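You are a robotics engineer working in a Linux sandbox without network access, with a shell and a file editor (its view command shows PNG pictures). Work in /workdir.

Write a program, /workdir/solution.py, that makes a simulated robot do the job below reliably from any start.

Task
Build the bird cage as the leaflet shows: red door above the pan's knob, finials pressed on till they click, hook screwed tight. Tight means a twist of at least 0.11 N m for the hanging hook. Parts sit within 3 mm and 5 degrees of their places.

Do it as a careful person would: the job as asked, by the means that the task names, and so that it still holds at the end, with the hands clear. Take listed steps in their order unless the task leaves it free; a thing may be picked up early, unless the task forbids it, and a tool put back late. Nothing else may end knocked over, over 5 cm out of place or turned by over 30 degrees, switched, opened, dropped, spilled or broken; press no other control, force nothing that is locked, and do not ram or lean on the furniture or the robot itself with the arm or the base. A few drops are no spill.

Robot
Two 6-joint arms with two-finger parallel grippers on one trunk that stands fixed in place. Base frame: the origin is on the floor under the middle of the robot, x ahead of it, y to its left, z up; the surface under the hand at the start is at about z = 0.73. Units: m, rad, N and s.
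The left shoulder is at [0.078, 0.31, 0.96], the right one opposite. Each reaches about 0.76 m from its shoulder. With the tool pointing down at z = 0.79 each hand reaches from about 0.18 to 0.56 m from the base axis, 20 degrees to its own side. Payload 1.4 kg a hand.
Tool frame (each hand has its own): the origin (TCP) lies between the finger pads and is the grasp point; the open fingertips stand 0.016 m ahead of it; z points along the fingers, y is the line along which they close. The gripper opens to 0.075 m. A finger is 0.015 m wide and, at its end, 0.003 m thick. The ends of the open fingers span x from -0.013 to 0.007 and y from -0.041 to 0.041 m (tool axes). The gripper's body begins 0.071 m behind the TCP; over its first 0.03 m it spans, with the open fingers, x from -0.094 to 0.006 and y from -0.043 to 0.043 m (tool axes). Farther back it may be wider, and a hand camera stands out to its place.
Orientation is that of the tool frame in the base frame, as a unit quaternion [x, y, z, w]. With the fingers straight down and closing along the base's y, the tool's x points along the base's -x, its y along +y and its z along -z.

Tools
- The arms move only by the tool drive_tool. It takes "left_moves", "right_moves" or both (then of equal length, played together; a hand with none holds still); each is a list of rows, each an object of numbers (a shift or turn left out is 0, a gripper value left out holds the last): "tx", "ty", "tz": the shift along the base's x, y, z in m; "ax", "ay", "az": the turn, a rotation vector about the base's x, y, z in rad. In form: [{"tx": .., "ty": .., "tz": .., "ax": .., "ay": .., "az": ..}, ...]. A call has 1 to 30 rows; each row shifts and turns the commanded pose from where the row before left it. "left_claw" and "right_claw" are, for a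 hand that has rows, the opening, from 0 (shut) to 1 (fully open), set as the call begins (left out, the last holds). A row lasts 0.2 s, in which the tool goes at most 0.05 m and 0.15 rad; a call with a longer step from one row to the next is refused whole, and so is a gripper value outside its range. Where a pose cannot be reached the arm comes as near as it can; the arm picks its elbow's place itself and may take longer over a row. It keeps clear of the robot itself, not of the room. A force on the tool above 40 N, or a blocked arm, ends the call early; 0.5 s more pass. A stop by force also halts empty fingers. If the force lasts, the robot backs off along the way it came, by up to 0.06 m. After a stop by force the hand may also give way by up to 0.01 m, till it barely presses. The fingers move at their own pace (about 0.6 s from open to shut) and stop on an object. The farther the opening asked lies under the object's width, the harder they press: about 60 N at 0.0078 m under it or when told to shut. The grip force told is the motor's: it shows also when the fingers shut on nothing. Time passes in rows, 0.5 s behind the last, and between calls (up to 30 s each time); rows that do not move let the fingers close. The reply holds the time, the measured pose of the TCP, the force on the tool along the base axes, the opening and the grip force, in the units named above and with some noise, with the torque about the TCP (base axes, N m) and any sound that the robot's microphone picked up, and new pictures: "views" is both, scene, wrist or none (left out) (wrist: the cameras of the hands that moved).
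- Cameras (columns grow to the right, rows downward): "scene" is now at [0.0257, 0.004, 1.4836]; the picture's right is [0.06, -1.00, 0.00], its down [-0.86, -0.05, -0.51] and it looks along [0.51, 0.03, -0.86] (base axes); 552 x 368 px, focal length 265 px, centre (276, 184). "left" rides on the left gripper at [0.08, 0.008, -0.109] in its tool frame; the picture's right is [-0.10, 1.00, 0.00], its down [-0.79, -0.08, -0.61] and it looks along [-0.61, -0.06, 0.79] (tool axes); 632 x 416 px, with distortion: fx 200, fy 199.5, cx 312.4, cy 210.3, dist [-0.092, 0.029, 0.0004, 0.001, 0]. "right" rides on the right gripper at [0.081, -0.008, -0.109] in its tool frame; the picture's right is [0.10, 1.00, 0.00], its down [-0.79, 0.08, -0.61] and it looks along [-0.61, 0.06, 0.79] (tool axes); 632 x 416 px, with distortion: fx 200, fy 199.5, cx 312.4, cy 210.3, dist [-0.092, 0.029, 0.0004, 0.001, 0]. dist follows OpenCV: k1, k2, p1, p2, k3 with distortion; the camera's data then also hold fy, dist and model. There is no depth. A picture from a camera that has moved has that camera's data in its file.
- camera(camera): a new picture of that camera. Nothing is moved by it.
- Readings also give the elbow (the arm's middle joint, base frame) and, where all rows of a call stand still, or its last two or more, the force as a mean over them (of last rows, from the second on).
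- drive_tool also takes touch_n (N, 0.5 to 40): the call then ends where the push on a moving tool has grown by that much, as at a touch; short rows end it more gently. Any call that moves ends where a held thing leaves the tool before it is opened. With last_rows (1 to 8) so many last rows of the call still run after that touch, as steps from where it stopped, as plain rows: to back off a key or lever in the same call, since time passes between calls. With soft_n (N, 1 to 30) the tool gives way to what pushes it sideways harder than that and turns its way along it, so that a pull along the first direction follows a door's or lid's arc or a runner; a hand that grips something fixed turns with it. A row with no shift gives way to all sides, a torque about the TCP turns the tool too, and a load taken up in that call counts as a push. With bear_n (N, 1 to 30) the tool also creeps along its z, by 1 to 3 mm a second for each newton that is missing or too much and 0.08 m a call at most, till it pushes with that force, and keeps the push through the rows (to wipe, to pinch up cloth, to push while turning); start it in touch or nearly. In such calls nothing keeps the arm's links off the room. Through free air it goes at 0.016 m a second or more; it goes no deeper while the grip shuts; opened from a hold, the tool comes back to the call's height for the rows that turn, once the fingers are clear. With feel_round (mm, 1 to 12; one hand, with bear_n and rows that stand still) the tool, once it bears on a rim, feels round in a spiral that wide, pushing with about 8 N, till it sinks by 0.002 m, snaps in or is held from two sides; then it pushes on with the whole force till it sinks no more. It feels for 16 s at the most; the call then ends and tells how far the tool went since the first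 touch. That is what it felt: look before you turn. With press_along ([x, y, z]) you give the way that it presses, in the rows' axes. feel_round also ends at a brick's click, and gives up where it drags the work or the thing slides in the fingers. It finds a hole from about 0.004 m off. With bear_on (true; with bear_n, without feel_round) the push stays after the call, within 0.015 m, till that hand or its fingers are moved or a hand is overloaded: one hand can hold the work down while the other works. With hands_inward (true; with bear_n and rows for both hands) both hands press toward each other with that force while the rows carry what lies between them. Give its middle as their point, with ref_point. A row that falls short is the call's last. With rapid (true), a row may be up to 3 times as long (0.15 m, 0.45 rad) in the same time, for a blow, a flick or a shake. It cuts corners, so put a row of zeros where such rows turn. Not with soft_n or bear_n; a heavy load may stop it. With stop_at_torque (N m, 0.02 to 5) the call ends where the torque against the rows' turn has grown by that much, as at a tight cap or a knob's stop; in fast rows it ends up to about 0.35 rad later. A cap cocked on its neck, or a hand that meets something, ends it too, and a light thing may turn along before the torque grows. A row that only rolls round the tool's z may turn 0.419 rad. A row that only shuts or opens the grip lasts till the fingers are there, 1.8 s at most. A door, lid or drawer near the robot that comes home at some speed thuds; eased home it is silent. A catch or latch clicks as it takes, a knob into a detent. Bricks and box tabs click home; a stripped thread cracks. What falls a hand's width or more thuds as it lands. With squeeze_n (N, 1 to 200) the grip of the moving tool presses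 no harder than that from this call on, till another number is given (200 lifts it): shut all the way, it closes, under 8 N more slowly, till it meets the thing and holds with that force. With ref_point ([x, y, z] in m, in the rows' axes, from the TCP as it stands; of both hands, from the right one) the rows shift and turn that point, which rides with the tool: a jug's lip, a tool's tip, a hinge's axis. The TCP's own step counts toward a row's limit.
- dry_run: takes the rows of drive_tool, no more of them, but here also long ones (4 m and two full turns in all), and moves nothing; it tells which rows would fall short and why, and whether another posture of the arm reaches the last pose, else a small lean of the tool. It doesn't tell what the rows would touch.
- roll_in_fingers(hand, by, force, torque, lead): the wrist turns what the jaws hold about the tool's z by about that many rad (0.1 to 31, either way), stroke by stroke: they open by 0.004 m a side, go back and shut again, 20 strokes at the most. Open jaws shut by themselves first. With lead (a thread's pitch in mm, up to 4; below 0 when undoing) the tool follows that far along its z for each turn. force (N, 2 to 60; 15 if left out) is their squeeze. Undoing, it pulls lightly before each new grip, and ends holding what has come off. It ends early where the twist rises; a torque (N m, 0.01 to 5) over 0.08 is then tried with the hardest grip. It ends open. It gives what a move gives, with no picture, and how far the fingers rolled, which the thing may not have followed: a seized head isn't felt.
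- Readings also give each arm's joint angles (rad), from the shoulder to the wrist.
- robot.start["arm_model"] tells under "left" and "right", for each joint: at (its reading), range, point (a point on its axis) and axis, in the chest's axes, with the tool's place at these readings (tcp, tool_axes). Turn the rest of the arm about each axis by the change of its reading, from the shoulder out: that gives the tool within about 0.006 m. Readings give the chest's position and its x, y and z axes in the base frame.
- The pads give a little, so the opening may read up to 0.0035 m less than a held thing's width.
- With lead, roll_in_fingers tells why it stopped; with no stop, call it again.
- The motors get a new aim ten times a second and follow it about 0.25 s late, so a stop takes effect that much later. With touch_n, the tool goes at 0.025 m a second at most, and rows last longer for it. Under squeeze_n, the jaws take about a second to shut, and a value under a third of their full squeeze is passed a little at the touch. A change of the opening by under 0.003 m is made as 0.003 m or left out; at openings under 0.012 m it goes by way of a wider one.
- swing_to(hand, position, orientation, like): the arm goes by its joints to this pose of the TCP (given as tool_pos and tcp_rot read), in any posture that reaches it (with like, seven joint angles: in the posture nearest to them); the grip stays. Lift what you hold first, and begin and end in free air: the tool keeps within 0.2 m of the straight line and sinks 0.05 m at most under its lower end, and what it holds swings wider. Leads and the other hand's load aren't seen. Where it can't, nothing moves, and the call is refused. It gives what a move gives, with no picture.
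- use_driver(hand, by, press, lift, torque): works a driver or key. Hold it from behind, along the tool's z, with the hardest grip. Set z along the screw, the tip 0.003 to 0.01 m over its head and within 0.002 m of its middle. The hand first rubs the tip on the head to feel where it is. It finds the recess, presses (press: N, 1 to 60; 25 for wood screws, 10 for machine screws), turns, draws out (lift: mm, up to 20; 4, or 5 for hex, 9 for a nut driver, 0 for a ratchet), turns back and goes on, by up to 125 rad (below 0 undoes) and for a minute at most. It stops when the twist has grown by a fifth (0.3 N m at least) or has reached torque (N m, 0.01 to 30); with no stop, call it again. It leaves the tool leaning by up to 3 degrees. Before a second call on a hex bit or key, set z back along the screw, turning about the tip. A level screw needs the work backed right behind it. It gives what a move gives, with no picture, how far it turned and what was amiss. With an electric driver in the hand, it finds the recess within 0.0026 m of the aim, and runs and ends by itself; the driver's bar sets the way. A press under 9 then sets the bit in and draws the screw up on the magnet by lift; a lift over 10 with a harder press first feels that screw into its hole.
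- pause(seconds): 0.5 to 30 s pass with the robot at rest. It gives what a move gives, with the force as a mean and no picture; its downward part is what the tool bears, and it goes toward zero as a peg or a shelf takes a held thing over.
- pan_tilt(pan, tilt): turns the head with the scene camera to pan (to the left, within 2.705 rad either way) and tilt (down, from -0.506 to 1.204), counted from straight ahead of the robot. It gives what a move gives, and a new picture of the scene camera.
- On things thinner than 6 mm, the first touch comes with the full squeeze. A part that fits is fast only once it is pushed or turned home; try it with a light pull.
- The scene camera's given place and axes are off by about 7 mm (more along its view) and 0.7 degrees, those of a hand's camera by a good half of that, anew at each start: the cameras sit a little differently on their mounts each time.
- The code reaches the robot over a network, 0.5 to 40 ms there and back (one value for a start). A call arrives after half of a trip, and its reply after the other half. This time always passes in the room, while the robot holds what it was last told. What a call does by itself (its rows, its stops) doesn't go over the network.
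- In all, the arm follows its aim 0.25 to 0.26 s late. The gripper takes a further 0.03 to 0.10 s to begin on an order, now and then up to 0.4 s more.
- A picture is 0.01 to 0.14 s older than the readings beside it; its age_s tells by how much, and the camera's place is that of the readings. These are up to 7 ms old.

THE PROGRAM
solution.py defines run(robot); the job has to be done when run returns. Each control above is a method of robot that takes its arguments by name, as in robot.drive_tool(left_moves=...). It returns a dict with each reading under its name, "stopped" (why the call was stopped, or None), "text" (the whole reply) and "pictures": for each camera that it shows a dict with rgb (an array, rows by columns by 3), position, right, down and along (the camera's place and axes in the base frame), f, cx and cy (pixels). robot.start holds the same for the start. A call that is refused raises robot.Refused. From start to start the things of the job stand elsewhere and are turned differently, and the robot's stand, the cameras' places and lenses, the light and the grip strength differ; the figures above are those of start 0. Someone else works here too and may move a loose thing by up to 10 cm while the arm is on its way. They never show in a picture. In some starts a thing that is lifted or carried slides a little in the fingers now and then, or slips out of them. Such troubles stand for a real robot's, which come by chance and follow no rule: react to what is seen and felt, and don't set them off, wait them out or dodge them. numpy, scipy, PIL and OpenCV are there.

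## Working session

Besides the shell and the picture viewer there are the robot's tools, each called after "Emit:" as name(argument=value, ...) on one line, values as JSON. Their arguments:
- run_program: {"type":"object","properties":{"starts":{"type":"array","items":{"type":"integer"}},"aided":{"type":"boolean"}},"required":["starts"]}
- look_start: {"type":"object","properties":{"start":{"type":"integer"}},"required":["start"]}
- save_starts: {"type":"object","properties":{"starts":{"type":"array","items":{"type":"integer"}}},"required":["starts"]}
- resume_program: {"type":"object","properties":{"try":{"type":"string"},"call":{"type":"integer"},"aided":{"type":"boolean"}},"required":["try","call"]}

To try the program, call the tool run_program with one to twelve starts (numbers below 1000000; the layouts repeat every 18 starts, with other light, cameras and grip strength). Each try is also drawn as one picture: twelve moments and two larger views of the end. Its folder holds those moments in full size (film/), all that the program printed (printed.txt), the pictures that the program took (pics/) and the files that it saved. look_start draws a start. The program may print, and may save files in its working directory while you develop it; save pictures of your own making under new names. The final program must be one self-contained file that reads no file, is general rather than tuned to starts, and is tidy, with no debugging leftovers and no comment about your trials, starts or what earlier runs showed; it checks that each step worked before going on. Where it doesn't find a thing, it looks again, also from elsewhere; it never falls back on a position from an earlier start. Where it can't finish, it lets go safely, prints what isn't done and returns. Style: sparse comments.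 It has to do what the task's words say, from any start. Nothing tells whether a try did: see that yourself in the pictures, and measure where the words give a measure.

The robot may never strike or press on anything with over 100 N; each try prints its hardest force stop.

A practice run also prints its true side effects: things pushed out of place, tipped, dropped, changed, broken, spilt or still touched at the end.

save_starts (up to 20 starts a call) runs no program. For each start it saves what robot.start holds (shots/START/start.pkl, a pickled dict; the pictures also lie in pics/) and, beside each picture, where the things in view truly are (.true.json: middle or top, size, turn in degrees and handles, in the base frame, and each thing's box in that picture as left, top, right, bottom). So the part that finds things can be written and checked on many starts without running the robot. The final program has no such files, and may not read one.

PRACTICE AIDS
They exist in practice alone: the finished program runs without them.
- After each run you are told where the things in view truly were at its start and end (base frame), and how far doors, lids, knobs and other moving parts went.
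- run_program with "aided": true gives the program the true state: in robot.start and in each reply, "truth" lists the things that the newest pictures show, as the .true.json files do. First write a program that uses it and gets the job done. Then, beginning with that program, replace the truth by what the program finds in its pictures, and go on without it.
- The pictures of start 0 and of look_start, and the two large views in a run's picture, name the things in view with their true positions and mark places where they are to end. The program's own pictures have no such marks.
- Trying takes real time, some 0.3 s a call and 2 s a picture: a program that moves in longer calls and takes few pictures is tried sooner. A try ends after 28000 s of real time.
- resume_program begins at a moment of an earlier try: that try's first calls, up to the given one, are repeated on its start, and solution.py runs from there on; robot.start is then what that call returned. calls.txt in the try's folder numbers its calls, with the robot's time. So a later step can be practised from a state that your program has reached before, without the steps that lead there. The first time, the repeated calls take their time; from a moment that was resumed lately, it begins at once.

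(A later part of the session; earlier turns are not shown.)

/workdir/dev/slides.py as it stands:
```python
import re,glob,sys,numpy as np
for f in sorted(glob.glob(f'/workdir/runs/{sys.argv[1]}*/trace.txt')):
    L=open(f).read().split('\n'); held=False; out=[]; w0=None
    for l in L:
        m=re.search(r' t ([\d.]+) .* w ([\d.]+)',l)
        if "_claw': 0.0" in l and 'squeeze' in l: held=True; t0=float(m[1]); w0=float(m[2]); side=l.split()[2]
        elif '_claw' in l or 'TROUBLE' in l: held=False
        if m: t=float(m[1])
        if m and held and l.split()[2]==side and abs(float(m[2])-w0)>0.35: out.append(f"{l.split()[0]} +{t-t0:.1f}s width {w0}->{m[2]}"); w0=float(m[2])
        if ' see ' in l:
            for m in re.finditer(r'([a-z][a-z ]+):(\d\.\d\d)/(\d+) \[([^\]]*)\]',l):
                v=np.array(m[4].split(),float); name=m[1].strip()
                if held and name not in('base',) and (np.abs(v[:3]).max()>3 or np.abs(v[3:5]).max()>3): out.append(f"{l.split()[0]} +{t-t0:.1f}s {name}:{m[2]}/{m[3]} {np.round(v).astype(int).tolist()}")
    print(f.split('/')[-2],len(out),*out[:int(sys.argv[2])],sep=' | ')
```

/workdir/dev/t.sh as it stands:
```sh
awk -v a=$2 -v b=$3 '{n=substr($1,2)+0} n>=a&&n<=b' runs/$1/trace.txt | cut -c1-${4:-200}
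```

Emit:
run_program(starts=[72,73,74,75,76,77,78,79,80,81,82,83], aided=true)

```text
start 72: the program ran to its end; ended at 1268 s after 800 calls; force stops 0; side effects: none; picture: runs/026_start72/film.png
truly, at the start (base frame, m): cage base middle [0.592, 0.08, 0.753], turned -90.0 degrees; sliding pan middle [0.409, 0.091, 0.739], turned 1.0 degrees; floor grate middle [0.368, -0.203, 0.739], turned 93.0 degrees; feed cup middle [0.374, -0.381, 0.745], turned 128.0 degrees; feed cup middle [0.521, -0.424, 0.745], turned 93.0 degrees; grooved post middle [0.401, 0.41, 0.832], turned -84.0 degrees; grooved post middle [0.406, 0.358, 0.832], turned -84.0 degrees; grooved post middle [0.411, 0.307, 0.832], turned -84.0 degrees; grooved post middle [0.417, 0.255, 0.832], turned -84.0 degrees; door panel middle [0.584, 0.517, 0.807], turned 16.0 degrees; plain long panel middle [0.599, 0.467, 0.807], turned 16.0 degrees; short panel middle [0.612, 0.423, 0.807], turned 16.0 degrees; short panel middle [0.626, 0.373, 0.807], turned 16.0 degrees; perch middle [0.564, 0.288, 0.751], turned -81.0 degrees; perch middle [0.57, 0.248, 0.751], turned -81.0 degrees; cage roof middle [0.554, -0.162, 0.759], turned -84.0 degrees
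truly, at the end (base frame, m): cage base middle [0.409, 0.047, 0.753], turned -81.0 degrees; sliding pan middle [0.385, 0.041, 0.747], turned -81.0 degrees; floor grate middle [0.41, 0.047, 0.776], turned -81.0 degrees; grooved post middle [0.326, 0.126, 0.84], turned 99.0 degrees; grooved post middle [0.353, -0.052, 0.84], turned -171.0 degrees; grooved post middle [0.492, -0.031, 0.841], turned -171.0 degrees; door panel middle [0.339, 0.037, 0.845], turned -82.0 degrees; plain long panel middle [0.478, 0.058, 0.845], turned -81.0 degrees; short panel middle [0.422, -0.036, 0.845], turned 9.0 degrees; perch middle [0.436, 0.051, 0.867], turned -171.0 degrees; cage roof middle [0.409, 0.048, 0.946], turned -81.0 degrees; finial middle [0.492, -0.031, 0.94], turned -67.0 degrees; finial middle [0.464, 0.147, 0.94], turned 9.0 degrees; finial middle [0.353, -0.052, 0.94], turned -65.0 degrees; finial middle [0.326, 0.126, 0.94], turned -6.0 degrees; hanging hook middle [0.409, 0.048, 0.994], turned 1.0 degrees

start 73: the program ran to its end; ended at 1224 s after 742 calls; force stops 0; side effects: none; picture: runs/026_start73/film.png
truly, at the start (base frame, m): cage base middle [0.492, 0.08, 0.753], turned -90.0 degrees; sliding pan middle [0.31, 0.075, 0.739], turned 4.0 degrees; floor grate middle [0.284, -0.114, 0.739], turned -95.0 degrees; feed cup middle [0.34, -0.237, 0.745], turned 9.0 degrees; feed cup middle [0.261, -0.246, 0.745], turned -140.0 degrees; grooved post middle [0.273, 0.413, 0.832], turned -85.0 degrees; grooved post middle [0.277, 0.361, 0.832], turned -86.0 degrees; grooved post middle [0.282, 0.309, 0.832], turned -85.0 degrees; grooved post middle [0.287, 0.257, 0.832], turned -85.0 degrees; door panel middle [0.449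, 0.514, 0.807], turned 29.0 degrees; plain long panel middle [0.474, 0.468, 0.807], turned 29.0 degrees; short panel middle [0.496, 0.428, 0.807], turned 29.0 degrees; short panel middle [0.521, 0.382, 0.807], turned 29.0 degrees; perch middle [0.428, 0.266, 0.751], turned -80.0 degrees; perch middle [0.435, 0.226, 0.751], turned -80.0 degrees; cage roof middle [0.494, -0.159, 0.759], turned -86.0 degrees
truly, at the end (base frame, m): cage base middle [0.368, 0.049, 0.753], turned -75.0 degrees; sliding pan middle [0.344, 0.043, 0.747], turned -75.0 degrees; floor grate middle [0.367, 0.05, 0.776], turned 105.0 degrees; grooved post middle [0.277, 0.119, 0.84], turned 105.0 degrees; grooved post middle [0.323, -0.055, 0.84], turned 105.0 degrees; grooved post middle [0.458, -0.02, 0.84], turned -165.0 degrees; door panel middle [0.3, 0.032, 0.845], turned -76.0 degrees; plain long panel middle [0.436, 0.067, 0.845], turned -76.0 degrees; short panel middle [0.389, -0.032, 0.845], turned 14.0 degrees; short panel middle [0.347, 0.131, 0.845], turned -165.0 degrees; perch middle [0.394, 0.058, 0.867], turned -166.0 degrees; cage roof middle [0.368, 0.05, 0.946], turned -76.0 degrees; finial middle [0.277, 0.119, 0.94], turned 90.0 degrees; finial middle [0.323, -0.055, 0.94], turned -29.0 degrees; finial middle [0.413, 0.154, 0.94], turned 15.0 degrees; finial middle [0.459, -0.02, 0.94], turned 60.0 degrees

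start 74: the program ran to its end; ended at 1307 s after 789 calls; force stops 1, the hardest at 40 N; side effects: none; picture: runs/026_start74/film.png
truly, at the start (base frame, m): cage base middle [0.596, 0.061, 0.753], turned 178.0 degrees; sliding pan middle [0.371, 0.069, 0.739], turned -1.0 degrees; floor grate middle [0.374, -0.135, 0.739], turned -97.0 degrees; feed cup middle [0.306, -0.292, 0.745], turned 28.0 degrees; feed cup middle [0.507, -0.474, 0.745], turned -28.0 degrees; grooved post middle [0.367, 0.469, 0.832], turned -102.0 degrees; grooved post middle [0.357, 0.418, 0.832], turned -102.0 degrees; grooved post middle [0.346, 0.368, 0.832], turned -102.0 degrees; grooved post middle [0.335, 0.317, 0.832], turned -102.0 degrees; door panel middle [0.553, 0.481, 0.807], turned -15.0 degrees; plain long panel middle [0.539, 0.431, 0.807], turned -15.0 degrees; short panel middle [0.527, 0.387, 0.807], turned -15.0 degrees; short panel middle [0.514, 0.336, 0.807], turned -15.0 degrees; perch middle [0.552, 0.234, 0.751], turned -103.0 degrees; perch middle [0.543, 0.195, 0.751], turned -103.0 degrees; cage roof middle [0.549, -0.209, 0.759], turned -92.0 degrees
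truly, at the end (base frame, m): cage base middle [0.386, 0.008, 0.753], turned -82.0 degrees; sliding pan middle [0.361, 0.006, 0.747], turned -82.0 degrees; floor grate middle [0.387, 0.007, 0.776], turned -82.0 degrees; feed cup middle [0.38, 0.046, 0.79], turned -144.0 degrees; feed cup middle [0.393, -0.033, 0.79], turned 129.0 degrees; grooved post middle [0.304, 0.087, 0.84], turned 98.0 degrees; grooved post middle [0.33, -0.091, 0.84], turned 98.0 degrees; grooved post middle [0.442, 0.107, 0.84], turned 98.0 degrees; grooved post middle [0.468, -0.071, 0.84], turned -171.0 degrees; door panel middle [0.317, -0.002, 0.845], turned -82.0 degrees; plain long panel middle [0.455, 0.018, 0.845], turned -82.0 degrees; short panel middle [0.398, -0.075, 0.845], turned 8.0 degrees; short panel middle [0.374, 0.092, 0.845], turned -172.0 degrees; perch middle [0.358, 0.005, 0.867], turned -172.0 degrees; perch middle [0.413, 0.012, 0.867], turned -172.0 degrees; cage roof middle [0.386, 0.008, 0.945], turned -82.0 degrees

start 75: the program ran to its end; ended at 1270 s after 766 calls; force stops 0; side effects: none; picture: runs/026_start75/film.png
truly, at the start (base frame, m): cage base middle [0.492, 0.08, 0.753], turned -90.0 degrees; sliding pan middle [0.311, 0.083, 0.739], turned 1.0 degrees; floor grate middle [0.272, -0.113, 0.739], turned 87.0 degrees; feed cup middle [0.332, -0.255, 0.745], turned -8.0 degrees; feed cup middle [0.305, -0.41, 0.745], turned 2.0 degrees; grooved post middle [0.319, 0.533, 0.832], turned -101.0 degrees; grooved post middle [0.309, 0.482, 0.832], turned -101.0 degrees; grooved post middle [0.3, 0.431, 0.832], turned -101.0 degrees; grooved post middle [0.29, 0.38, 0.832], turned -101.0 degrees; door panel middle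 [0.48, 0.533, 0.807], turned 13.0 degrees; plain long panel middle [0.492, 0.483, 0.807], turned 13.0 degrees; short panel middle [0.502, 0.438, 0.807], turned 13.0 degrees; short panel middle [0.514, 0.387, 0.807], turned 13.0 degrees; perch middle [0.58, 0.284, 0.751], turned -112.0 degrees; perch middle [0.565, 0.247, 0.751], turned -112.0 degrees; cage roof middle [0.487, -0.171, 0.759], turned -88.0 degrees
truly, at the end (base frame, m): cage base middle [0.369, 0.045, 0.753], turned -75.0 degrees; sliding pan middle [0.345, 0.04, 0.747], turned -75.0 degrees; floor grate middle [0.368, 0.045, 0.776], turned -75.0 degrees; grooved post middle [0.278, 0.114, 0.84], turned 105.0 degrees; grooved post middle [0.325, -0.06, 0.84], turned 105.0 degrees; grooved post middle [0.46, -0.023, 0.84], turned 105.0 degrees; door panel middle [0.301, 0.027, 0.845], turned -75.0 degrees; plain long panel middle [0.437, 0.064, 0.845], turned -75.0 degrees; short panel middle [0.39, -0.036, 0.845], turned 15.0 degrees; short panel middle [0.347, 0.127, 0.845], turned -165.0 degrees; cage roof middle [0.369, 0.045, 0.945], turned -75.0 degrees; finial middle [0.46, -0.024, 0.94], turned 32.0 degrees; finial middle [0.413, 0.151, 0.94], turned 0.0 degrees; finial middle [0.325, -0.06, 0.94], turned 60.0 degrees; finial middle [0.278, 0.114, 0.94], turned 59.0 degrees; hanging hook middle [0.369, 0.045, 0.994], turned 31.0 degrees

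start 76: the program ran to its end; ended at 1312 s after 819 calls; force stops 0; side effects: none; picture: runs/026_start76/film.png
truly, at the start (base frame, m): cage base middle [0.544, 0.032, 0.753], turned -90.0 degrees; sliding pan middle [0.356, 0.019, 0.739], turned -1.0 degrees; floor grate middle [0.343, -0.203, 0.739], turned 78.0 degrees; feed cup middle [0.492, -0.453, 0.745], turned 63.0 degrees; feed cup middle [0.326, -0.435, 0.745], turned -89.0 degrees; grooved post middle [0.32, 0.407, 0.832], turned -98.0 degrees; grooved post middle [0.313, 0.356, 0.832], turned -98.0 degrees; grooved post middle [0.306, 0.304, 0.832], turned -98.0 degrees; grooved post middle [0.3, 0.253, 0.832], turned -98.0 degrees; door panel middle [0.574, 0.471, 0.807], turned -1.0 degrees; plain long panel middle [0.573, 0.419, 0.807], turned -1.0 degrees; short panel middle [0.572, 0.373, 0.807], turned -1.0 degrees; short panel middle [0.571, 0.321, 0.807], turned -1.0 degrees; perch middle [0.588, 0.231, 0.751], turned -113.0 degrees; perch middle [0.572, 0.194, 0.751], turned -113.0 degrees; cage roof middle [0.546, -0.223, 0.759], turned -81.0 degrees
truly, at the end (base frame, m): cage base middle [0.396, 0.029, 0.753], turned -55.0 degrees; sliding pan middle [0.376, 0.014, 0.747], turned -55.0 degrees; floor grate middle [0.397, 0.029, 0.776], turned 125.0 degrees; grooved post middle [0.287, 0.063, 0.84], turned 125.0 degrees; grooved post middle [0.39, -0.085, 0.84], turned 125.0 degrees; grooved post middle [0.401, 0.143, 0.84], turned 125.0 degrees; grooved post middle [0.505, -0.005, 0.84], turned -145.0 degrees; door panel middle [0.338, -0.011, 0.845], turned -55.0 degrees; short panel middle [0.444, -0.04, 0.845], turned 35.0 degrees; short panel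 middle [0.348, 0.098, 0.845], turned -145.0 degrees; cage roof middle [0.396, 0.029, 0.945], turned -55.0 degrees; finial middle [0.505, -0.005, 0.94], turned -70.0 degrees; finial middle [0.401, 0.143, 0.94], turned -55.0 degrees; finial middle [0.39, -0.085, 0.94], turned -39.0 degrees; finial middle [0.287, 0.063, 0.94], turned -40.0 degrees; hanging hook middle [0.396, 0.029, 0.994], turned 9.0 degrees

start 77: the program ran to its end; ended at 1633 s after 1084 calls; force stops 0; side effects: none; picture: runs/026_start77/film.png
truly, at the start (base frame, m): cage base middle [0.492, 0.08, 0.753], turned -90.0 degrees; sliding pan middle [0.307, 0.058, 0.739], turned 1.0 degrees; floor grate middle [0.326, -0.203, 0.739], turned -92.0 degrees; feed cup middle [0.426, -0.415, 0.745], turned 30.0 degrees; feed cup middle [0.266, -0.328, 0.745], turned 176.0 degrees; grooved post middle [0.311, 0.489, 0.832], turned -104.0 degrees; grooved post middle [0.298, 0.438, 0.832], turned -104.0 degrees; grooved post middle [0.286, 0.388, 0.832], turned -104.0 degrees; grooved post middle [0.274, 0.337, 0.832], turned -102.0 degrees; door panel middle [0.527, 0.496, 0.807], turned -5.0 degrees; plain long panel middle [0.522, 0.444, 0.807], turned -5.0 degrees; short panel middle [0.518, 0.399, 0.807], turned -5.0 degrees; short panel middle [0.513, 0.347, 0.807], turned -5.0 degrees; perch middle [0.55, 0.267, 0.751], turned -103.0 degrees; perch middle [0.541, 0.228, 0.751], turned -103.0 degrees; cage roof middle [0.513, -0.174, 0.759], turned -93.0 degrees
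truly, at the end (base frame, m): cage base middle [0.394, 0.043, 0.753], turned -83.0 degrees; sliding pan middle [0.369, 0.04, 0.747], turned -83.0 degrees; floor grate middle [0.394, 0.043, 0.776], turned -83.0 degrees; grooved post middle [0.314, 0.125, 0.841], turned 97.0 degrees; grooved post middle [0.334, -0.054, 0.84], turned 97.0 degrees; grooved post middle [0.473, -0.038, 0.84], turned 97.0 degrees; door panel middle [0.324, 0.036, 0.845], turned -84.0 degrees; plain long panel middle [0.463, 0.051, 0.845], turned -84.0 degrees; short panel middle [0.403, -0.04, 0.845], turned 6.0 degrees; perch middle [0.422, 0.045, 0.867], turned -173.0 degrees; cage roof middle [0.394, 0.044, 0.946], turned -84.0 degrees; finial middle [0.473, -0.038, 0.94], turned 21.0 degrees; finial middle [0.453, 0.141, 0.94], turned -8.0 degrees; finial middle [0.334, -0.054, 0.94], turned -67.0 degrees; finial middle [0.314, 0.125, 0.94], turned -38.0 degrees; hanging hook middle [0.394, 0.044, 0.994], turned 38.0 degrees

start 78: the program ran to its end; ended at 1213 s after 767 calls; force stops 0; side effects: none; picture: runs/026_start78/film.png
truly, at the start (base frame, m): cage base middle [0.542, 0.03, 0.753], turned -90.0 degrees; sliding pan middle [0.355, 0.01, 0.739], turned 1.0 degrees; floor grate middle [0.338, -0.211, 0.739], turned -86.0 degrees; feed cup middle [0.322, -0.476, 0.745], turned -14.0 degrees; feed cup middle [0.526, -0.459, 0.745], turned 169.0 degrees; grooved post middle [0.37, 0.333, 0.832], turned -93.0 degrees; grooved post middle [0.367, 0.281, 0.832], turned -93.0 degrees; grooved post middle [0.365, 0.229, 0.832], turned -93.0 degrees; grooved post middle [0.362, 0.177, 0.832], turned -93.0 degrees; door panel middle [0.531,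 0.455, 0.807], turned 15.0 degrees; plain long panel middle [0.544, 0.405, 0.807], turned 15.0 degrees; short panel middle [0.555, 0.36, 0.807], turned 15.0 degrees; short panel middle [0.568, 0.31, 0.807], turned 15.0 degrees; perch middle [0.577, 0.209, 0.751], turned -91.0 degrees; perch middle [0.577, 0.169, 0.751], turned -91.0 degrees; cage roof middle [0.514, -0.219, 0.759], turned -93.0 degrees
truly, at the end (base frame, m): cage base middle [0.392, 0.014, 0.753], turned -76.0 degrees; sliding pan middle [0.368, 0.008, 0.747], turned -76.0 degrees; floor grate middle [0.393, 0.013, 0.776], turned -76.0 degrees; grooved post middle [0.303, 0.085, 0.84], turned -166.0 degrees; grooved post middle [0.345, -0.09, 0.84], turned -166.0 degrees; grooved post middle [0.481, -0.057, 0.84], turned -166.0 degrees; door panel middle [0.324, -0.002, 0.845], turned -77.0 degrees; short panel middle [0.411, -0.068, 0.845], turned 13.0 degrees; short panel middle [0.373, 0.096, 0.845], turned -167.0 degrees; perch middle [0.364, 0.01, 0.867], turned -167.0 degrees; perch middle [0.419, 0.023, 0.867], turned -167.0 degrees; cage roof middle [0.392, 0.013, 0.945], turned -77.0 degrees; finial middle [0.303, 0.085, 0.94], turned -76.0 degrees; finial middle [0.345, -0.09, 0.94], turned -92.0 degrees; finial middle [0.439, 0.117, 0.94], turned 13.0 degrees; finial middle [0.481, -0.057, 0.94], turned -61.0 degrees

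start 79: the program ran to its end; ended at 805 s after 522 calls; force stops 0; side effects: none; picture: runs/026_start79/film.png
truly, at the start (base frame, m): cage base middle [0.542, 0.08, 0.753], turned -90.0 degrees; sliding pan middle [0.368, 0.073, 0.739], turned 0.0 degrees; floor grate middle [0.371, -0.152, 0.739], turned -85.0 degrees; feed cup middle [0.302, -0.419, 0.745], turned -175.0 degrees; feed cup middle [0.38, -0.277, 0.745], turned -4.0 degrees; grooved post middle [0.359, 0.376, 0.832], turned -97.0 degrees; grooved post middle [0.352, 0.324, 0.832], turned -97.0 degrees; grooved post middle [0.346, 0.273, 0.832], turned -97.0 degrees; grooved post middle [0.339, 0.221, 0.832], turned -97.0 degrees; door panel middle [0.579, 0.488, 0.807], turned 2.0 degrees; plain long panel middle [0.58, 0.436, 0.807], turned 2.0 degrees; short panel middle [0.582, 0.39, 0.807], turned 2.0 degrees; short panel middle [0.583, 0.338, 0.807], turned 2.0 degrees; perch middle [0.605, 0.262, 0.751], turned -86.0 degrees; perch middle [0.608, 0.222, 0.751], turned -86.0 degrees; cage roof middle [0.564, -0.152, 0.759], turned -90.0 degrees
truly, at the end (base frame, m): cage base middle [0.385, 0.054, 0.753], turned -83.0 degrees; sliding pan middle [0.36, 0.052, 0.747], turned -83.0 degrees; floor grate middle [0.386, 0.053, 0.776], turned -83.0 degrees; feed cup middle [0.391, 0.014, 0.79], turned -51.0 degrees; feed cup middle [0.381, 0.094, 0.79], turned -26.0 degrees; grooved post middle [0.304, 0.135, 0.84], turned 97.0 degrees; grooved post middle [0.326, -0.044, 0.84], turned 97.0 degrees; grooved post middle [0.443, 0.152, 0.84], turned -173.0 degrees; grooved post middle [0.465, -0.027, 0.84], turned -173.0 degrees; door panel middle [0.315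, 0.046, 0.845], turned -83.0 degrees; plain long panel middle [0.454, 0.063, 0.845], turned -83.0 degrees; short panel middle [0.395, -0.03, 0.845], turned 8.0 degrees; short panel middle [0.374, 0.138, 0.845], turned -173.0 degrees; perch middle [0.356, 0.051, 0.867], turned -173.0 degrees; perch middle [0.412, 0.058, 0.867], turned -173.0 degrees; cage roof middle [0.385, 0.054, 0.945], turned -83.0 degrees
~~~~~~~^^^^^^^^^^^^^
  File "/workdir/dev/core.py", line 2500, in fit
    choice = self.fetch(thing, targets, push=30 * (thing.kind is FINIAL))
  File "/workdir/dev/core.py", line 1902, in fetch
    self.stand_up(thing)
    ~~~~~~~~~~~~~^^^^^^^
  File "/workdir/dev/core.py", line 1995, in stand_up
    raise Trouble(f'the {kind.name} cannot be stood up')
core.Trouble: the finial cannot be stood up

start 80: the program ran to its end; ended at 1346 s after 830 calls; force stops 0; side effects: none; picture: runs/026_start80/film.png
truly, at the start (base frame, m): cage base middle [0.492, -0.07, 0.753], turned -90.0 degrees; sliding pan middle [0.3, -0.079, 0.739], turned -175.0 degrees; floor grate middle [0.292, -0.258, 0.739], turned 173.0 degrees; feed cup middle [0.301, -0.368, 0.745], turned -104.0 degrees; feed cup middle [0.305, -0.554, 0.745], turned 103.0 degrees; grooved post middle [0.263, 0.268, 0.832], turned -88.0 degrees; grooved post middle [0.264, 0.216, 0.832], turned -89.0 degrees; grooved post middle [0.265, 0.164, 0.832], turned -89.0 degrees; grooved post middle [0.267, 0.112, 0.832], turned -89.0 degrees; door panel middle [0.491, 0.391, 0.807], turned 12.0 degrees; plain long panel middle [0.503, 0.34, 0.807], turned 12.0 degrees; short panel middle [0.513, 0.295, 0.807], turned 12.0 degrees; short panel middle [0.524, 0.244, 0.807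], turned 12.0 degrees; perch middle [0.461, 0.108, 0.751], turned -94.0 degrees; perch middle [0.458, 0.068, 0.751], turned -94.0 degrees; cage roof middle [0.482, -0.309, 0.759], turned -94.0 degrees
truly, at the end (base frame, m): cage base middle [0.375, -0.075, 0.753], turned -97.0 degrees; sliding pan middle [0.351, -0.073, 0.747], turned -97.0 degrees; floor grate middle [0.375, -0.076, 0.776], turned 83.0 degrees; feed cup middle [0.38, -0.037, 0.79], turned 114.0 degrees; feed cup middle [0.37, -0.116, 0.79], turned -44.0 degrees; grooved post middle [0.317, 0.023, 0.84], turned -97.0 degrees; grooved post middle [0.295, -0.156, 0.84], turned -97.0 degrees; grooved post middle [0.456, 0.005, 0.84], turned 172.0 degrees; grooved post middle [0.434, -0.173, 0.84], turned 173.0 degrees; door panel middle [0.306, -0.066, 0.845], turned -97.0 degrees; plain long panel middle [0.445, -0.084, 0.845], turned -98.0 degrees; short panel middle [0.364, -0.159, 0.845], turned -8.0 degrees; short panel middle [0.386, 0.008, 0.845], turned 172.0 degrees; perch middle [0.348, -0.069, 0.867], turned 173.0 degrees; perch middle [0.403, -0.076, 0.867], turned 173.0 degrees; cage roof middle [0.375, -0.075, 0.945], turned -98.0 degrees

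start 81: the program ran to its end; ended at 1232 s after 781 calls; force stops 0; side effects: none; picture: runs/026_start81/film.png
truly, at the start (base frame, m): cage base middle [0.498, -0.026, 0.753], turned -90.0 degrees; sliding pan middle [0.312, -0.026, 0.739], turned 92.0 degrees; floor grate middle [0.294, -0.236, 0.739], turned -103.0 degrees; feed cup middle [0.3, -0.377, 0.745], turned 133.0 degrees; feed cup middle [0.231, -0.41, 0.745], turned 111.0 degrees; grooved post middle [0.249, 0.358, 0.832], turned -90.0 degrees; grooved post middle [0.25, 0.305, 0.832], turned -89.0 degrees; grooved post middle [0.25, 0.253, 0.832], turned -89.0 degrees; grooved post middle [0.251, 0.201, 0.832], turned -89.0 degrees; door panel middle [0.456, 0.421, 0.807], turned 5.0 degrees; plain long panel middle [0.461, 0.369, 0.807], turned 5.0 degrees; short panel middle [0.464, 0.324, 0.807], turned 5.0 degrees; short panel middle [0.469, 0.272, 0.807], turned 5.0 degrees; perch middle [0.41, 0.168, 0.751], turned -100.0 degrees; perch middle [0.403, 0.129, 0.751], turned -100.0 degrees; cage roof middle [0.48, -0.265, 0.759], turned -90.0 degrees
truly, at the end (base frame, m): cage base middle [0.383, -0.028, 0.753], turned -84.0 degrees; sliding pan middle [0.359, -0.032, 0.747], turned -84.0 degrees; floor grate middle [0.382, -0.028, 0.776], turned -84.0 degrees; grooved post middle [0.304, 0.055, 0.84], turned 96.0 degrees; grooved post middle [0.323, -0.124, 0.84], turned -84.0 degrees; grooved post middle [0.462, -0.11, 0.84], turned -174.0 degrees; door panel middle [0.313, -0.034, 0.845], turned -84.0 degrees; short panel middle [0.391, -0.111, 0.845], turned 5.0 degrees; short panel middle [0.375, 0.056, 0.845], turned -175.0 degrees; cage roof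 middle [0.383, -0.028, 0.946], turned -85.0 degrees; finial middle [0.304, 0.055, 0.94], turned 21.0 degrees; finial middle [0.323, -0.124, 0.94], turned -10.0 degrees; finial middle [0.444, 0.069, 0.94], turned 21.0 degrees; finial middle [0.462, -0.11, 0.94], turned -40.0 degrees; hanging hook middle [0.383, -0.027, 0.994], turned 36.0 degrees; perch rest middle [0.407, 0.149, 0.74], turned -100.0 degrees

start 82: the program ran to its end; ended at 651 s after 413 calls; force stops 0; side effects: none; picture: runs/026_start82/film.png
truly, at the start (base frame, m): cage base middle [0.542, -0.02, 0.753], turned -90.0 degrees; sliding pan middle [0.363, -0.012, 0.739], turned 1.0 degrees; floor grate middle [0.357, -0.216, 0.739], turned 73.0 degrees; feed cup middle [0.377, -0.512, 0.745], turned 5.0 degrees; feed cup middle [0.536, -0.515, 0.745], turned 11.0 degrees; grooved post middle [0.297, 0.298, 0.832], turned -87.0 degrees; grooved post middle [0.299, 0.246, 0.832], turned -87.0 degrees; grooved post middle [0.302, 0.194, 0.832], turned -87.0 degrees; grooved post middle [0.305, 0.142, 0.832], turned -87.0 degrees; door panel middle [0.509, 0.388, 0.807], turned 11.0 degrees; plain long panel middle [0.519, 0.337, 0.807], turned 11.0 degrees; short panel middle [0.528, 0.292, 0.807], turned 11.0 degrees; short panel middle [0.538, 0.241, 0.807], turned 11.0 degrees; perch middle [0.596, 0.161, 0.751], turned -85.0 degrees; perch middle [0.599, 0.121, 0.751], turned -85.0 degrees; cage roof middle [0.557, -0.27, 0.759], turned -89.0 degrees
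truly, at the end (base frame, m): cage base middle [0.364, -0.067, 0.753], turned -101.0 degrees; sliding pan middle [0.339, -0.064, 0.747], turned -101.0 degrees; floor grate middle [0.364, -0.068, 0.776], turned 79.0 degrees; feed cup middle [0.357, -0.108, 0.79], turned 86.0 degrees; feed cup middle [0.373, -0.028, 0.79], turned -162.0 degrees; grooved post middle [0.312, 0.034, 0.84], turned -101.0 degrees; grooved post middle [0.278, -0.142, 0.84], turned -101.0 degrees; grooved post middle [0.449, 0.008, 0.84], turned 170.0 degrees; grooved post middle [0.415, -0.168, 0.84], turned 169.0 degrees; door panel middle [0.509, 0.388, 0.807], turned 11.0 degrees; plain long panel middle [0.519, 0.337, 0.807], turned 11.0 degrees; short panel middle [0.348, -0.149, 0.845], turned -11.0 degrees; short panel middle [0.379, 0.016, 0.845], turned 169.0 degrees; perch middle [0.535, -0.016, 0.735], turned -120.0 degrees; perch middle [0.391, -0.071, 0.867], turned 169.0 degrees; cage roof middle [0.557, -0.27, 0.759], turned -89.0 degrees
ys for turn in PERCH.symmetries()])
  File "/workdir/dev/core.py", line 1903, in fetch
    self.pick_up(thing, self.first_grip(thing, targets, **options))
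                        ~~~~~~~~~~~~~~~^^^^^^^^^^^^^^^^^^^^^^^^^^^
  File "/workdir/dev/core.py", line 1935, in first_grip
    raise Trouble(f'no grip takes the {thing.kind.name} to its place')
core.Trouble: no grip takes the perch to its place

start 83: the program ran to its end; ended at 1262 s after 757 calls; force stops 0; side effects: none; picture: runs/026_start83/film.png
truly, at the start (base frame, m): cage base middle [0.492, 0.08, 0.753], turned -90.0 degrees; sliding pan middle [0.307, 0.069, 0.739], turned 2.0 degrees; floor grate middle [0.313, -0.192, 0.739], turned -74.0 degrees; feed cup middle [0.566, -0.367, 0.745], turned -144.0 degrees; feed cup middle [0.377, -0.427, 0.745], turned -31.0 degrees; grooved post middle [0.264, 0.386, 0.832], turned -70.0 degrees; grooved post middle [0.282, 0.338, 0.832], turned -70.0 degrees; grooved post middle [0.3, 0.289, 0.832], turned -70.0 degrees; grooved post middle [0.319, 0.24, 0.832], turned -70.0 degrees; door panel middle [0.554, 0.506, 0.807], turned 12.0 degrees; plain long panel middle [0.564, 0.455, 0.807], turned 12.0 degrees; short panel middle [0.574, 0.41, 0.807], turned 12.0 degrees; short panel middle [0.584, 0.359, 0.807], turned 12.0 degrees; perch middle [0.481, 0.266, 0.751], turned -80.0 degrees; perch middle [0.488, 0.227, 0.751], turned -80.0 degrees; cage roof middle [0.502, -0.171, 0.759], turned -96.0 degrees
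truly, at the end (base frame, m): cage base middle [0.389, 0.051, 0.753], turned -82.0 degrees; sliding pan middle [0.364, 0.05, 0.747], turned -82.0 degrees; floor grate middle [0.389, 0.052, 0.776], turned -82.0 degrees; grooved post middle [0.308, 0.132, 0.84], turned 97.0 degrees; grooved post middle [0.331, -0.047, 0.84], turned -82.0 degrees; grooved post middle [0.47, -0.029, 0.84], turned -172.0 degrees; door panel middle [0.319, 0.043, 0.845], turned -83.0 degrees; plain long panel middle [0.458, 0.06, 0.845], turned -83.0 degrees; short panel middle [0.399, -0.032, 0.845], turned 7.0 degrees; perch middle [0.417, 0.056, 0.867], turned -173.0 degrees; cage roof middle [0.389, 0.052, 0.945], turned -83.0 degrees; finial middle [0.308, 0.132, 0.94], turned 53.0 degrees; finial middle [0.331, -0.047, 0.94], turned -66.0 degrees; finial middle [0.447, 0.15, 0.94], turned 7.0 degrees; finial middle [0.47, -0.029, 0.94], turned 53.0 degrees; hanging hook middle [0.389, 0.052, 0.994], turned 59.0 degrees
```

```bash
cd /workdir && grep "TROUBLE\|RESULT" runs/026_*/trace.txt | cut -c6-150; python3 dev/slides.py "026" 9; cat runs/026_start73/printed.txt | tail -5; ls runs/026_start73
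```

```text
026_start77/trace.txt:[107] TROUBLE the pan does not go into its slot
026_start77/trace.txt:[182] TROUBLE the pan does not go into its slot
026_start77/trace.txt:[259] TROUBLE the grate is not where it was
026_start77/trace.txt:[394] TROUBLE the post does not go in
026_start77/trace.txt:[447] TROUBLE the post does not go in
026_start77/trace.txt:[500] TROUBLE the post does not go in
026_start79/trace.txt:[513] TROUBLE the finial slipped out
026_start79/trace.txt:[518] TROUBLE the finial cannot be stood up
026_start79/trace.txt:[520] TROUBLE the finial cannot be stood up
026_start79/trace.txt:[521] TROUBLE the finial cannot be stood up
026_start79/trace.txt:[522] TROUBLE the finial cannot be stood up
026_start80/trace.txt:[210] TROUBLE the cup does not go in
026_start82/trace.txt:[404] TROUBLE the perch slipped out
026_start82/trace.txt:[409] TROUBLE no grip takes the perch to its place
026_start82/trace.txt:[411] TROUBLE no grip takes the perch to its place
026_start82/trace.txt:[412] TROUBLE no grip takes the perch to its place
026_start82/trace.txt:[413] TROUBLE no grip takes the perch to its place
026_start83/trace.txt:[36] TROUBLE the pan slipped out
026_start72 | 2 | [51] +20.4s pan:0.73/148 [1, 0, -3, -1, 9, -1] | [53] +23.4s pan:0.78/144 [-2, 0, 6, 1, -3, 1]
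026_start73 | 1 | [649] +7.4s width 25.2->24.8
026_start74 | 0
026_start75 | 6 | [165] +7.3s cup:0.78/71 [0, -3, -4, 8, 0, 0] | [169] +13.0s cup:0.85/75 [0, 0, -1, 4, 0, 0] | [191] +9.4s width 21.5->21.1 | [565] +1.8s width 16.8->17.2 | [699] +3.6s width 25.0->25.4 | [761] +8.5s width 25.0->24.6
026_start76 | 1 | [42] +14.0s pan:0.81/311 [2, 0, -3, 0, -4, 0]
026_start77 | 2 | [620] +1.7s width 5.0->4.2 | [621] +1.7s short panel:0.92/69 [-4, 0, -16, 0, 0, 0]
026_start78 | 0
026_start79 | 1 | [511] +4.4s width 16.5->0.0
026_start80 | 4 | [160] +6.8s cup:0.80/67 [-2, -3, -4, 6, -4, 0] | [164] +11.3s cup:0.88/69 [0, 0, -1, 3, -2, 0] | [207] +67.4s width 34.4->33.9 | [506] +7.8s plain panel:0.68/187 [6, 0, 4, -1, -3, 1]
026_start81 | 1 | [582] +1.7s width 16.3->16.8
026_start82 | 1 | [402] +4.0s width 8.4->0.0
026_start83 | 1 | [34] +1.8s width 4.5->0.0
calls.txt
ck
film
film.png
ov
pics
printed.txt
solution.py
trace.txt
```

```bash
cd /workdir && bash dev/t.sh 026_start79 500 522 220; echo ------; bash dev/t.sh 026_start82 396 413 220
```

```text
[500] drive_tool r 7  t 763.9 F [0.7, 1.5, 0.6] w 44.0
[501] see right inn 0.5 0.04 base:0.00/0 [ 0. -0.  0.  0.  0.  0.] roof:0.89/270 [-0.4  0.4  0.4 -0.2 -0.2  0.4]
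[501] seated roof [ 0.4 -0.4  0.4  0.2  0.2  0.4] 270 0.8911988278733181
[501] expect roof 270 0.89
[501] == checkpoint step 18 done real 1188
[502] pan_tilt r 0 {'pan': 0.0, 'tilt': 1.05} t 765.2 F [0.8, 0.1, -0.6] w 44.0
[502] fit finial right -0.07 tilt 30 [ 0.  0. 10.] 29.999999999999996
[503] drive_tool r 19 {'right_claw': 0.42} t 769.7 F [0.1, -0.4, -0.1] w 32.0
[504] see right inn 0.5 0.08 strip:0.53/118 [-0.1 -0.1 -0.   0.  -0.  -0. ] finial:0.76/24 [ 0.  0.  0. -0.  0. -0.]
[504] expect finial 24 0.76
[505] drive_tool r 4  t 771.2 F [-1.0, -0.8, 1.1] w 32.0
[506] see right inn 0.3 0.19 finial:0.46/30 [-0.  0.  0.  0. -0.  0.]
[506] expect finial 30 0.46
[507] drive_tool r 5  t 773.0 F [0.2, 0.7, 0.3] w 32.0
[508] drive_tool r 1 {'squeeze_n': 200, 'right_claw': 0.0} t 774.0 F [-0.9, -1.2, 0.7] w 16.5
[509] drive_tool r 6  t 775.7 F [-0.6, -0.1, -0.6] w 16.5
[510] see right inn 0.3 0.09 finial:0.27/31 [ 0.2  0.1  0.2  0.  -0.   0. ]
[511] drive_tool r 18  t 778.4 F [-1.2, -0.6, -0.3] w 0.0 heard: thud stopped in row 9 (right hand): the held thing left the tool; the commanded pose is now the measured one
[512] drive_tool r 1 {'right_claw': 0.42} t 779.3 F [-0.6, -0.6, 0.5] w 32.0
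[513] drive_tool r 6  t 781.0 F [0.5, 0.0, -0.5] w 32.0
[513] TROUBLE the finial slipped out
[513] == checkpoint trouble real 1203
[514] drive_tool r 11  t 783.8 F [0.9, 0.5, -0.5] w 32.0
[515] pan_tilt r 0 {'pan': 0.0, 'tilt': 1.05} t 784.8 F [0.6, 0.5, -0.6] w 32.0
[515] see scene inn 3.2 0.19
[515] guess finial scene 0.0 [0. 0. 0. 0. 0. 0.]
[515] find dropped finial scene 0.48 [ 383.3 -329.7  727.2] t1 r-9 | 0.98 [ 387.3 -338.9  735.9] t90 r1 |
[515] truth []
[516] drive_tool r 14 {'right_claw': 1.0} t 791.5 F [0.5, -0.2, 0.8] w 74.5
[517] see right inn 0.8 0.15
[517] guess finial right 0.0 [0. 0. 0. 0. 0. 0.]
[517] find dropped finial right 0.65 [ 378.5 -359.6  727.6] t2 r12 | 0.90 [ 395.1 -339.6  735.7] t88 r0 |
[517] see right inn 0.1 0.02
[518] pan_tilt r 0 {'pan': 0.0, 'tilt': 1.05} t 793.7 F [-0.7, 1.0, -0.4] w 74.5
[518] TROUBLE the finial cannot be stood up
[518] == checkpoint trouble real 1217
[519] drive_tool r 14  t 798.8 F [0.3, -0.3, -0.9] w 74.5
[520] pan_tilt r 0 {'pan': 0.0, 'tilt': 1.05} t 799.8 F [0.8, 0.0, 0.0] w 74.5
[520] TROUBLE the finial cannot be stood up
[520] == checkpoint trouble real 1222
[521] pan_tilt r 0 {'pan': 0.0, 'tilt': 1.05} t 802.6 F [1.3, 0.6, -0.4] w 74.5
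[521] TROUBLE the finial cannot be stood up
[521] == checkpoint trouble real 1225
[522] pan_tilt r 0 {'pan': 0.0, 'tilt': 1.05} t 805.4 F [-0.1, 1.1, -1.1] w 74.5
[522] TROUBLE the finial cannot be stood up
[522] == checkpoint trouble real 1229
[522] Traceback (most recent call last):
------
[396] drive_tool l 4  t 609.3 F [-0.3, 0.2, 0.4] w 23.4
[397] see left inn 0.2 0.06 perch:0.96/46 [-0.  -0.1  0.  -0.   0.  -0. ]
[397] expect perch 46 0.96
[398] drive_tool l 5  t 611.0 F [-0.8, -0.6, 0.8] w 23.4
[399] drive_tool l 1 {'squeeze_n': 200, 'left_claw': 0.0} t 611.9 F [-0.5, -0.1, 0.9] w 8.4
[400] drive_tool l 7  t 613.9 F [0.8, 0.9, -0.4] w 8.4
[401] see left inn 0.4 0.09 perch:1.00/45 [-0.2 -0.   0.   0.  -0.  -0.1]
[402] drive_tool l 19  t 615.9 F [0.3, -0.5, 0.7] w 0.0 heard: thud stopped in row 6 (left hand): the held thing left the tool; the commanded pose is now the measured one
[403] drive_tool l 1 {'left_claw': 0.32} t 616.9 F [0.4, 0.1, -0.6] w 24.0
[404] drive_tool l 6  t 618.6 F [0.7, 0.8, -1.5] w 24.0
[404] TROUBLE the perch slipped out
[404] == checkpoint trouble real 936
[405] drive_tool l 16  t 622.3 F [0.1, -0.3, 0.7] w 24.0
[406] pan_tilt r 0 {'pan': 0.0, 'tilt': 1.05} t 623.3 F [-0.3, -0.4, 0.7] w 74.5
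[406] see scene inn 3.5 0.20
[406] guess perch scene 0.0 [0. 0. 0. 0. 0. 0.]
[406] find dropped perch scene 0.71 [530.8  -1.3 730. ] t1 r142 | 0.74 [523.2  -3.2 747.9] t12 r175 | 0.69 [510.3   4.6 748.1] t10 r9 |
[406] truth ['perch [535, -16, 735] [0.01, 0.01, 0.172]', 'perch [391, -71, 867] [0.01, 0.01, 0.172]']
[407] drive_tool r 16 {'right_claw': 1.0} t 628.9 F [-1.3, -1.7, -0.5] w 74.5
[408] see right inn 0.5 0.13
[408] guess perch right 0.06 [ 0.2  0.1  0.   0.  -0.   0. ]
[408] find dropped perch right 0.91 [532.3  -1.5 729.2] t1 r164 | 0.91 [529.3 -14.1 747.3] t15 r178 | 0.87 [525.5 -12.  747.5] t13 r5 |
[408] see right inn 0.1 0.02
[409] pan_tilt r 0 {'pan': 0.0, 'tilt': 1.05} t 632.0 F [-0.6, -1.3, -0.3] w 74.5
[409] TROUBLE no grip takes the perch to its place
[409] == checkpoint trouble real 956
[410] drive_tool r 16  t 639.9 F [0.1, 0.3, 0.7] w 74.5
[411] pan_tilt r 0 {'pan': 0.0, 'tilt': 1.05} t 641.0 F [0.5, 0.9, 0.8] w 74.5
[411] TROUBLE no grip takes the perch to its place
[411] == checkpoint trouble real 966
[412] pan_tilt r 0 {'pan': 0.0, 'tilt': 1.05} t 646.1 F [0.7, 0.7, 1.1] w 74.5
[412] TROUBLE no grip takes the perch to its place
[412] == checkpoint trouble real 975
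[413] pan_tilt r 0 {'pan': 0.0, 'tilt': 1.05} t 651.1 F [-0.2, -0.2, 0.2] w 74.5
[413] TROUBLE no grip takes the perch to its place
[413] == checkpoint trouble real 984
[413] Traceback (most recent call last):
```

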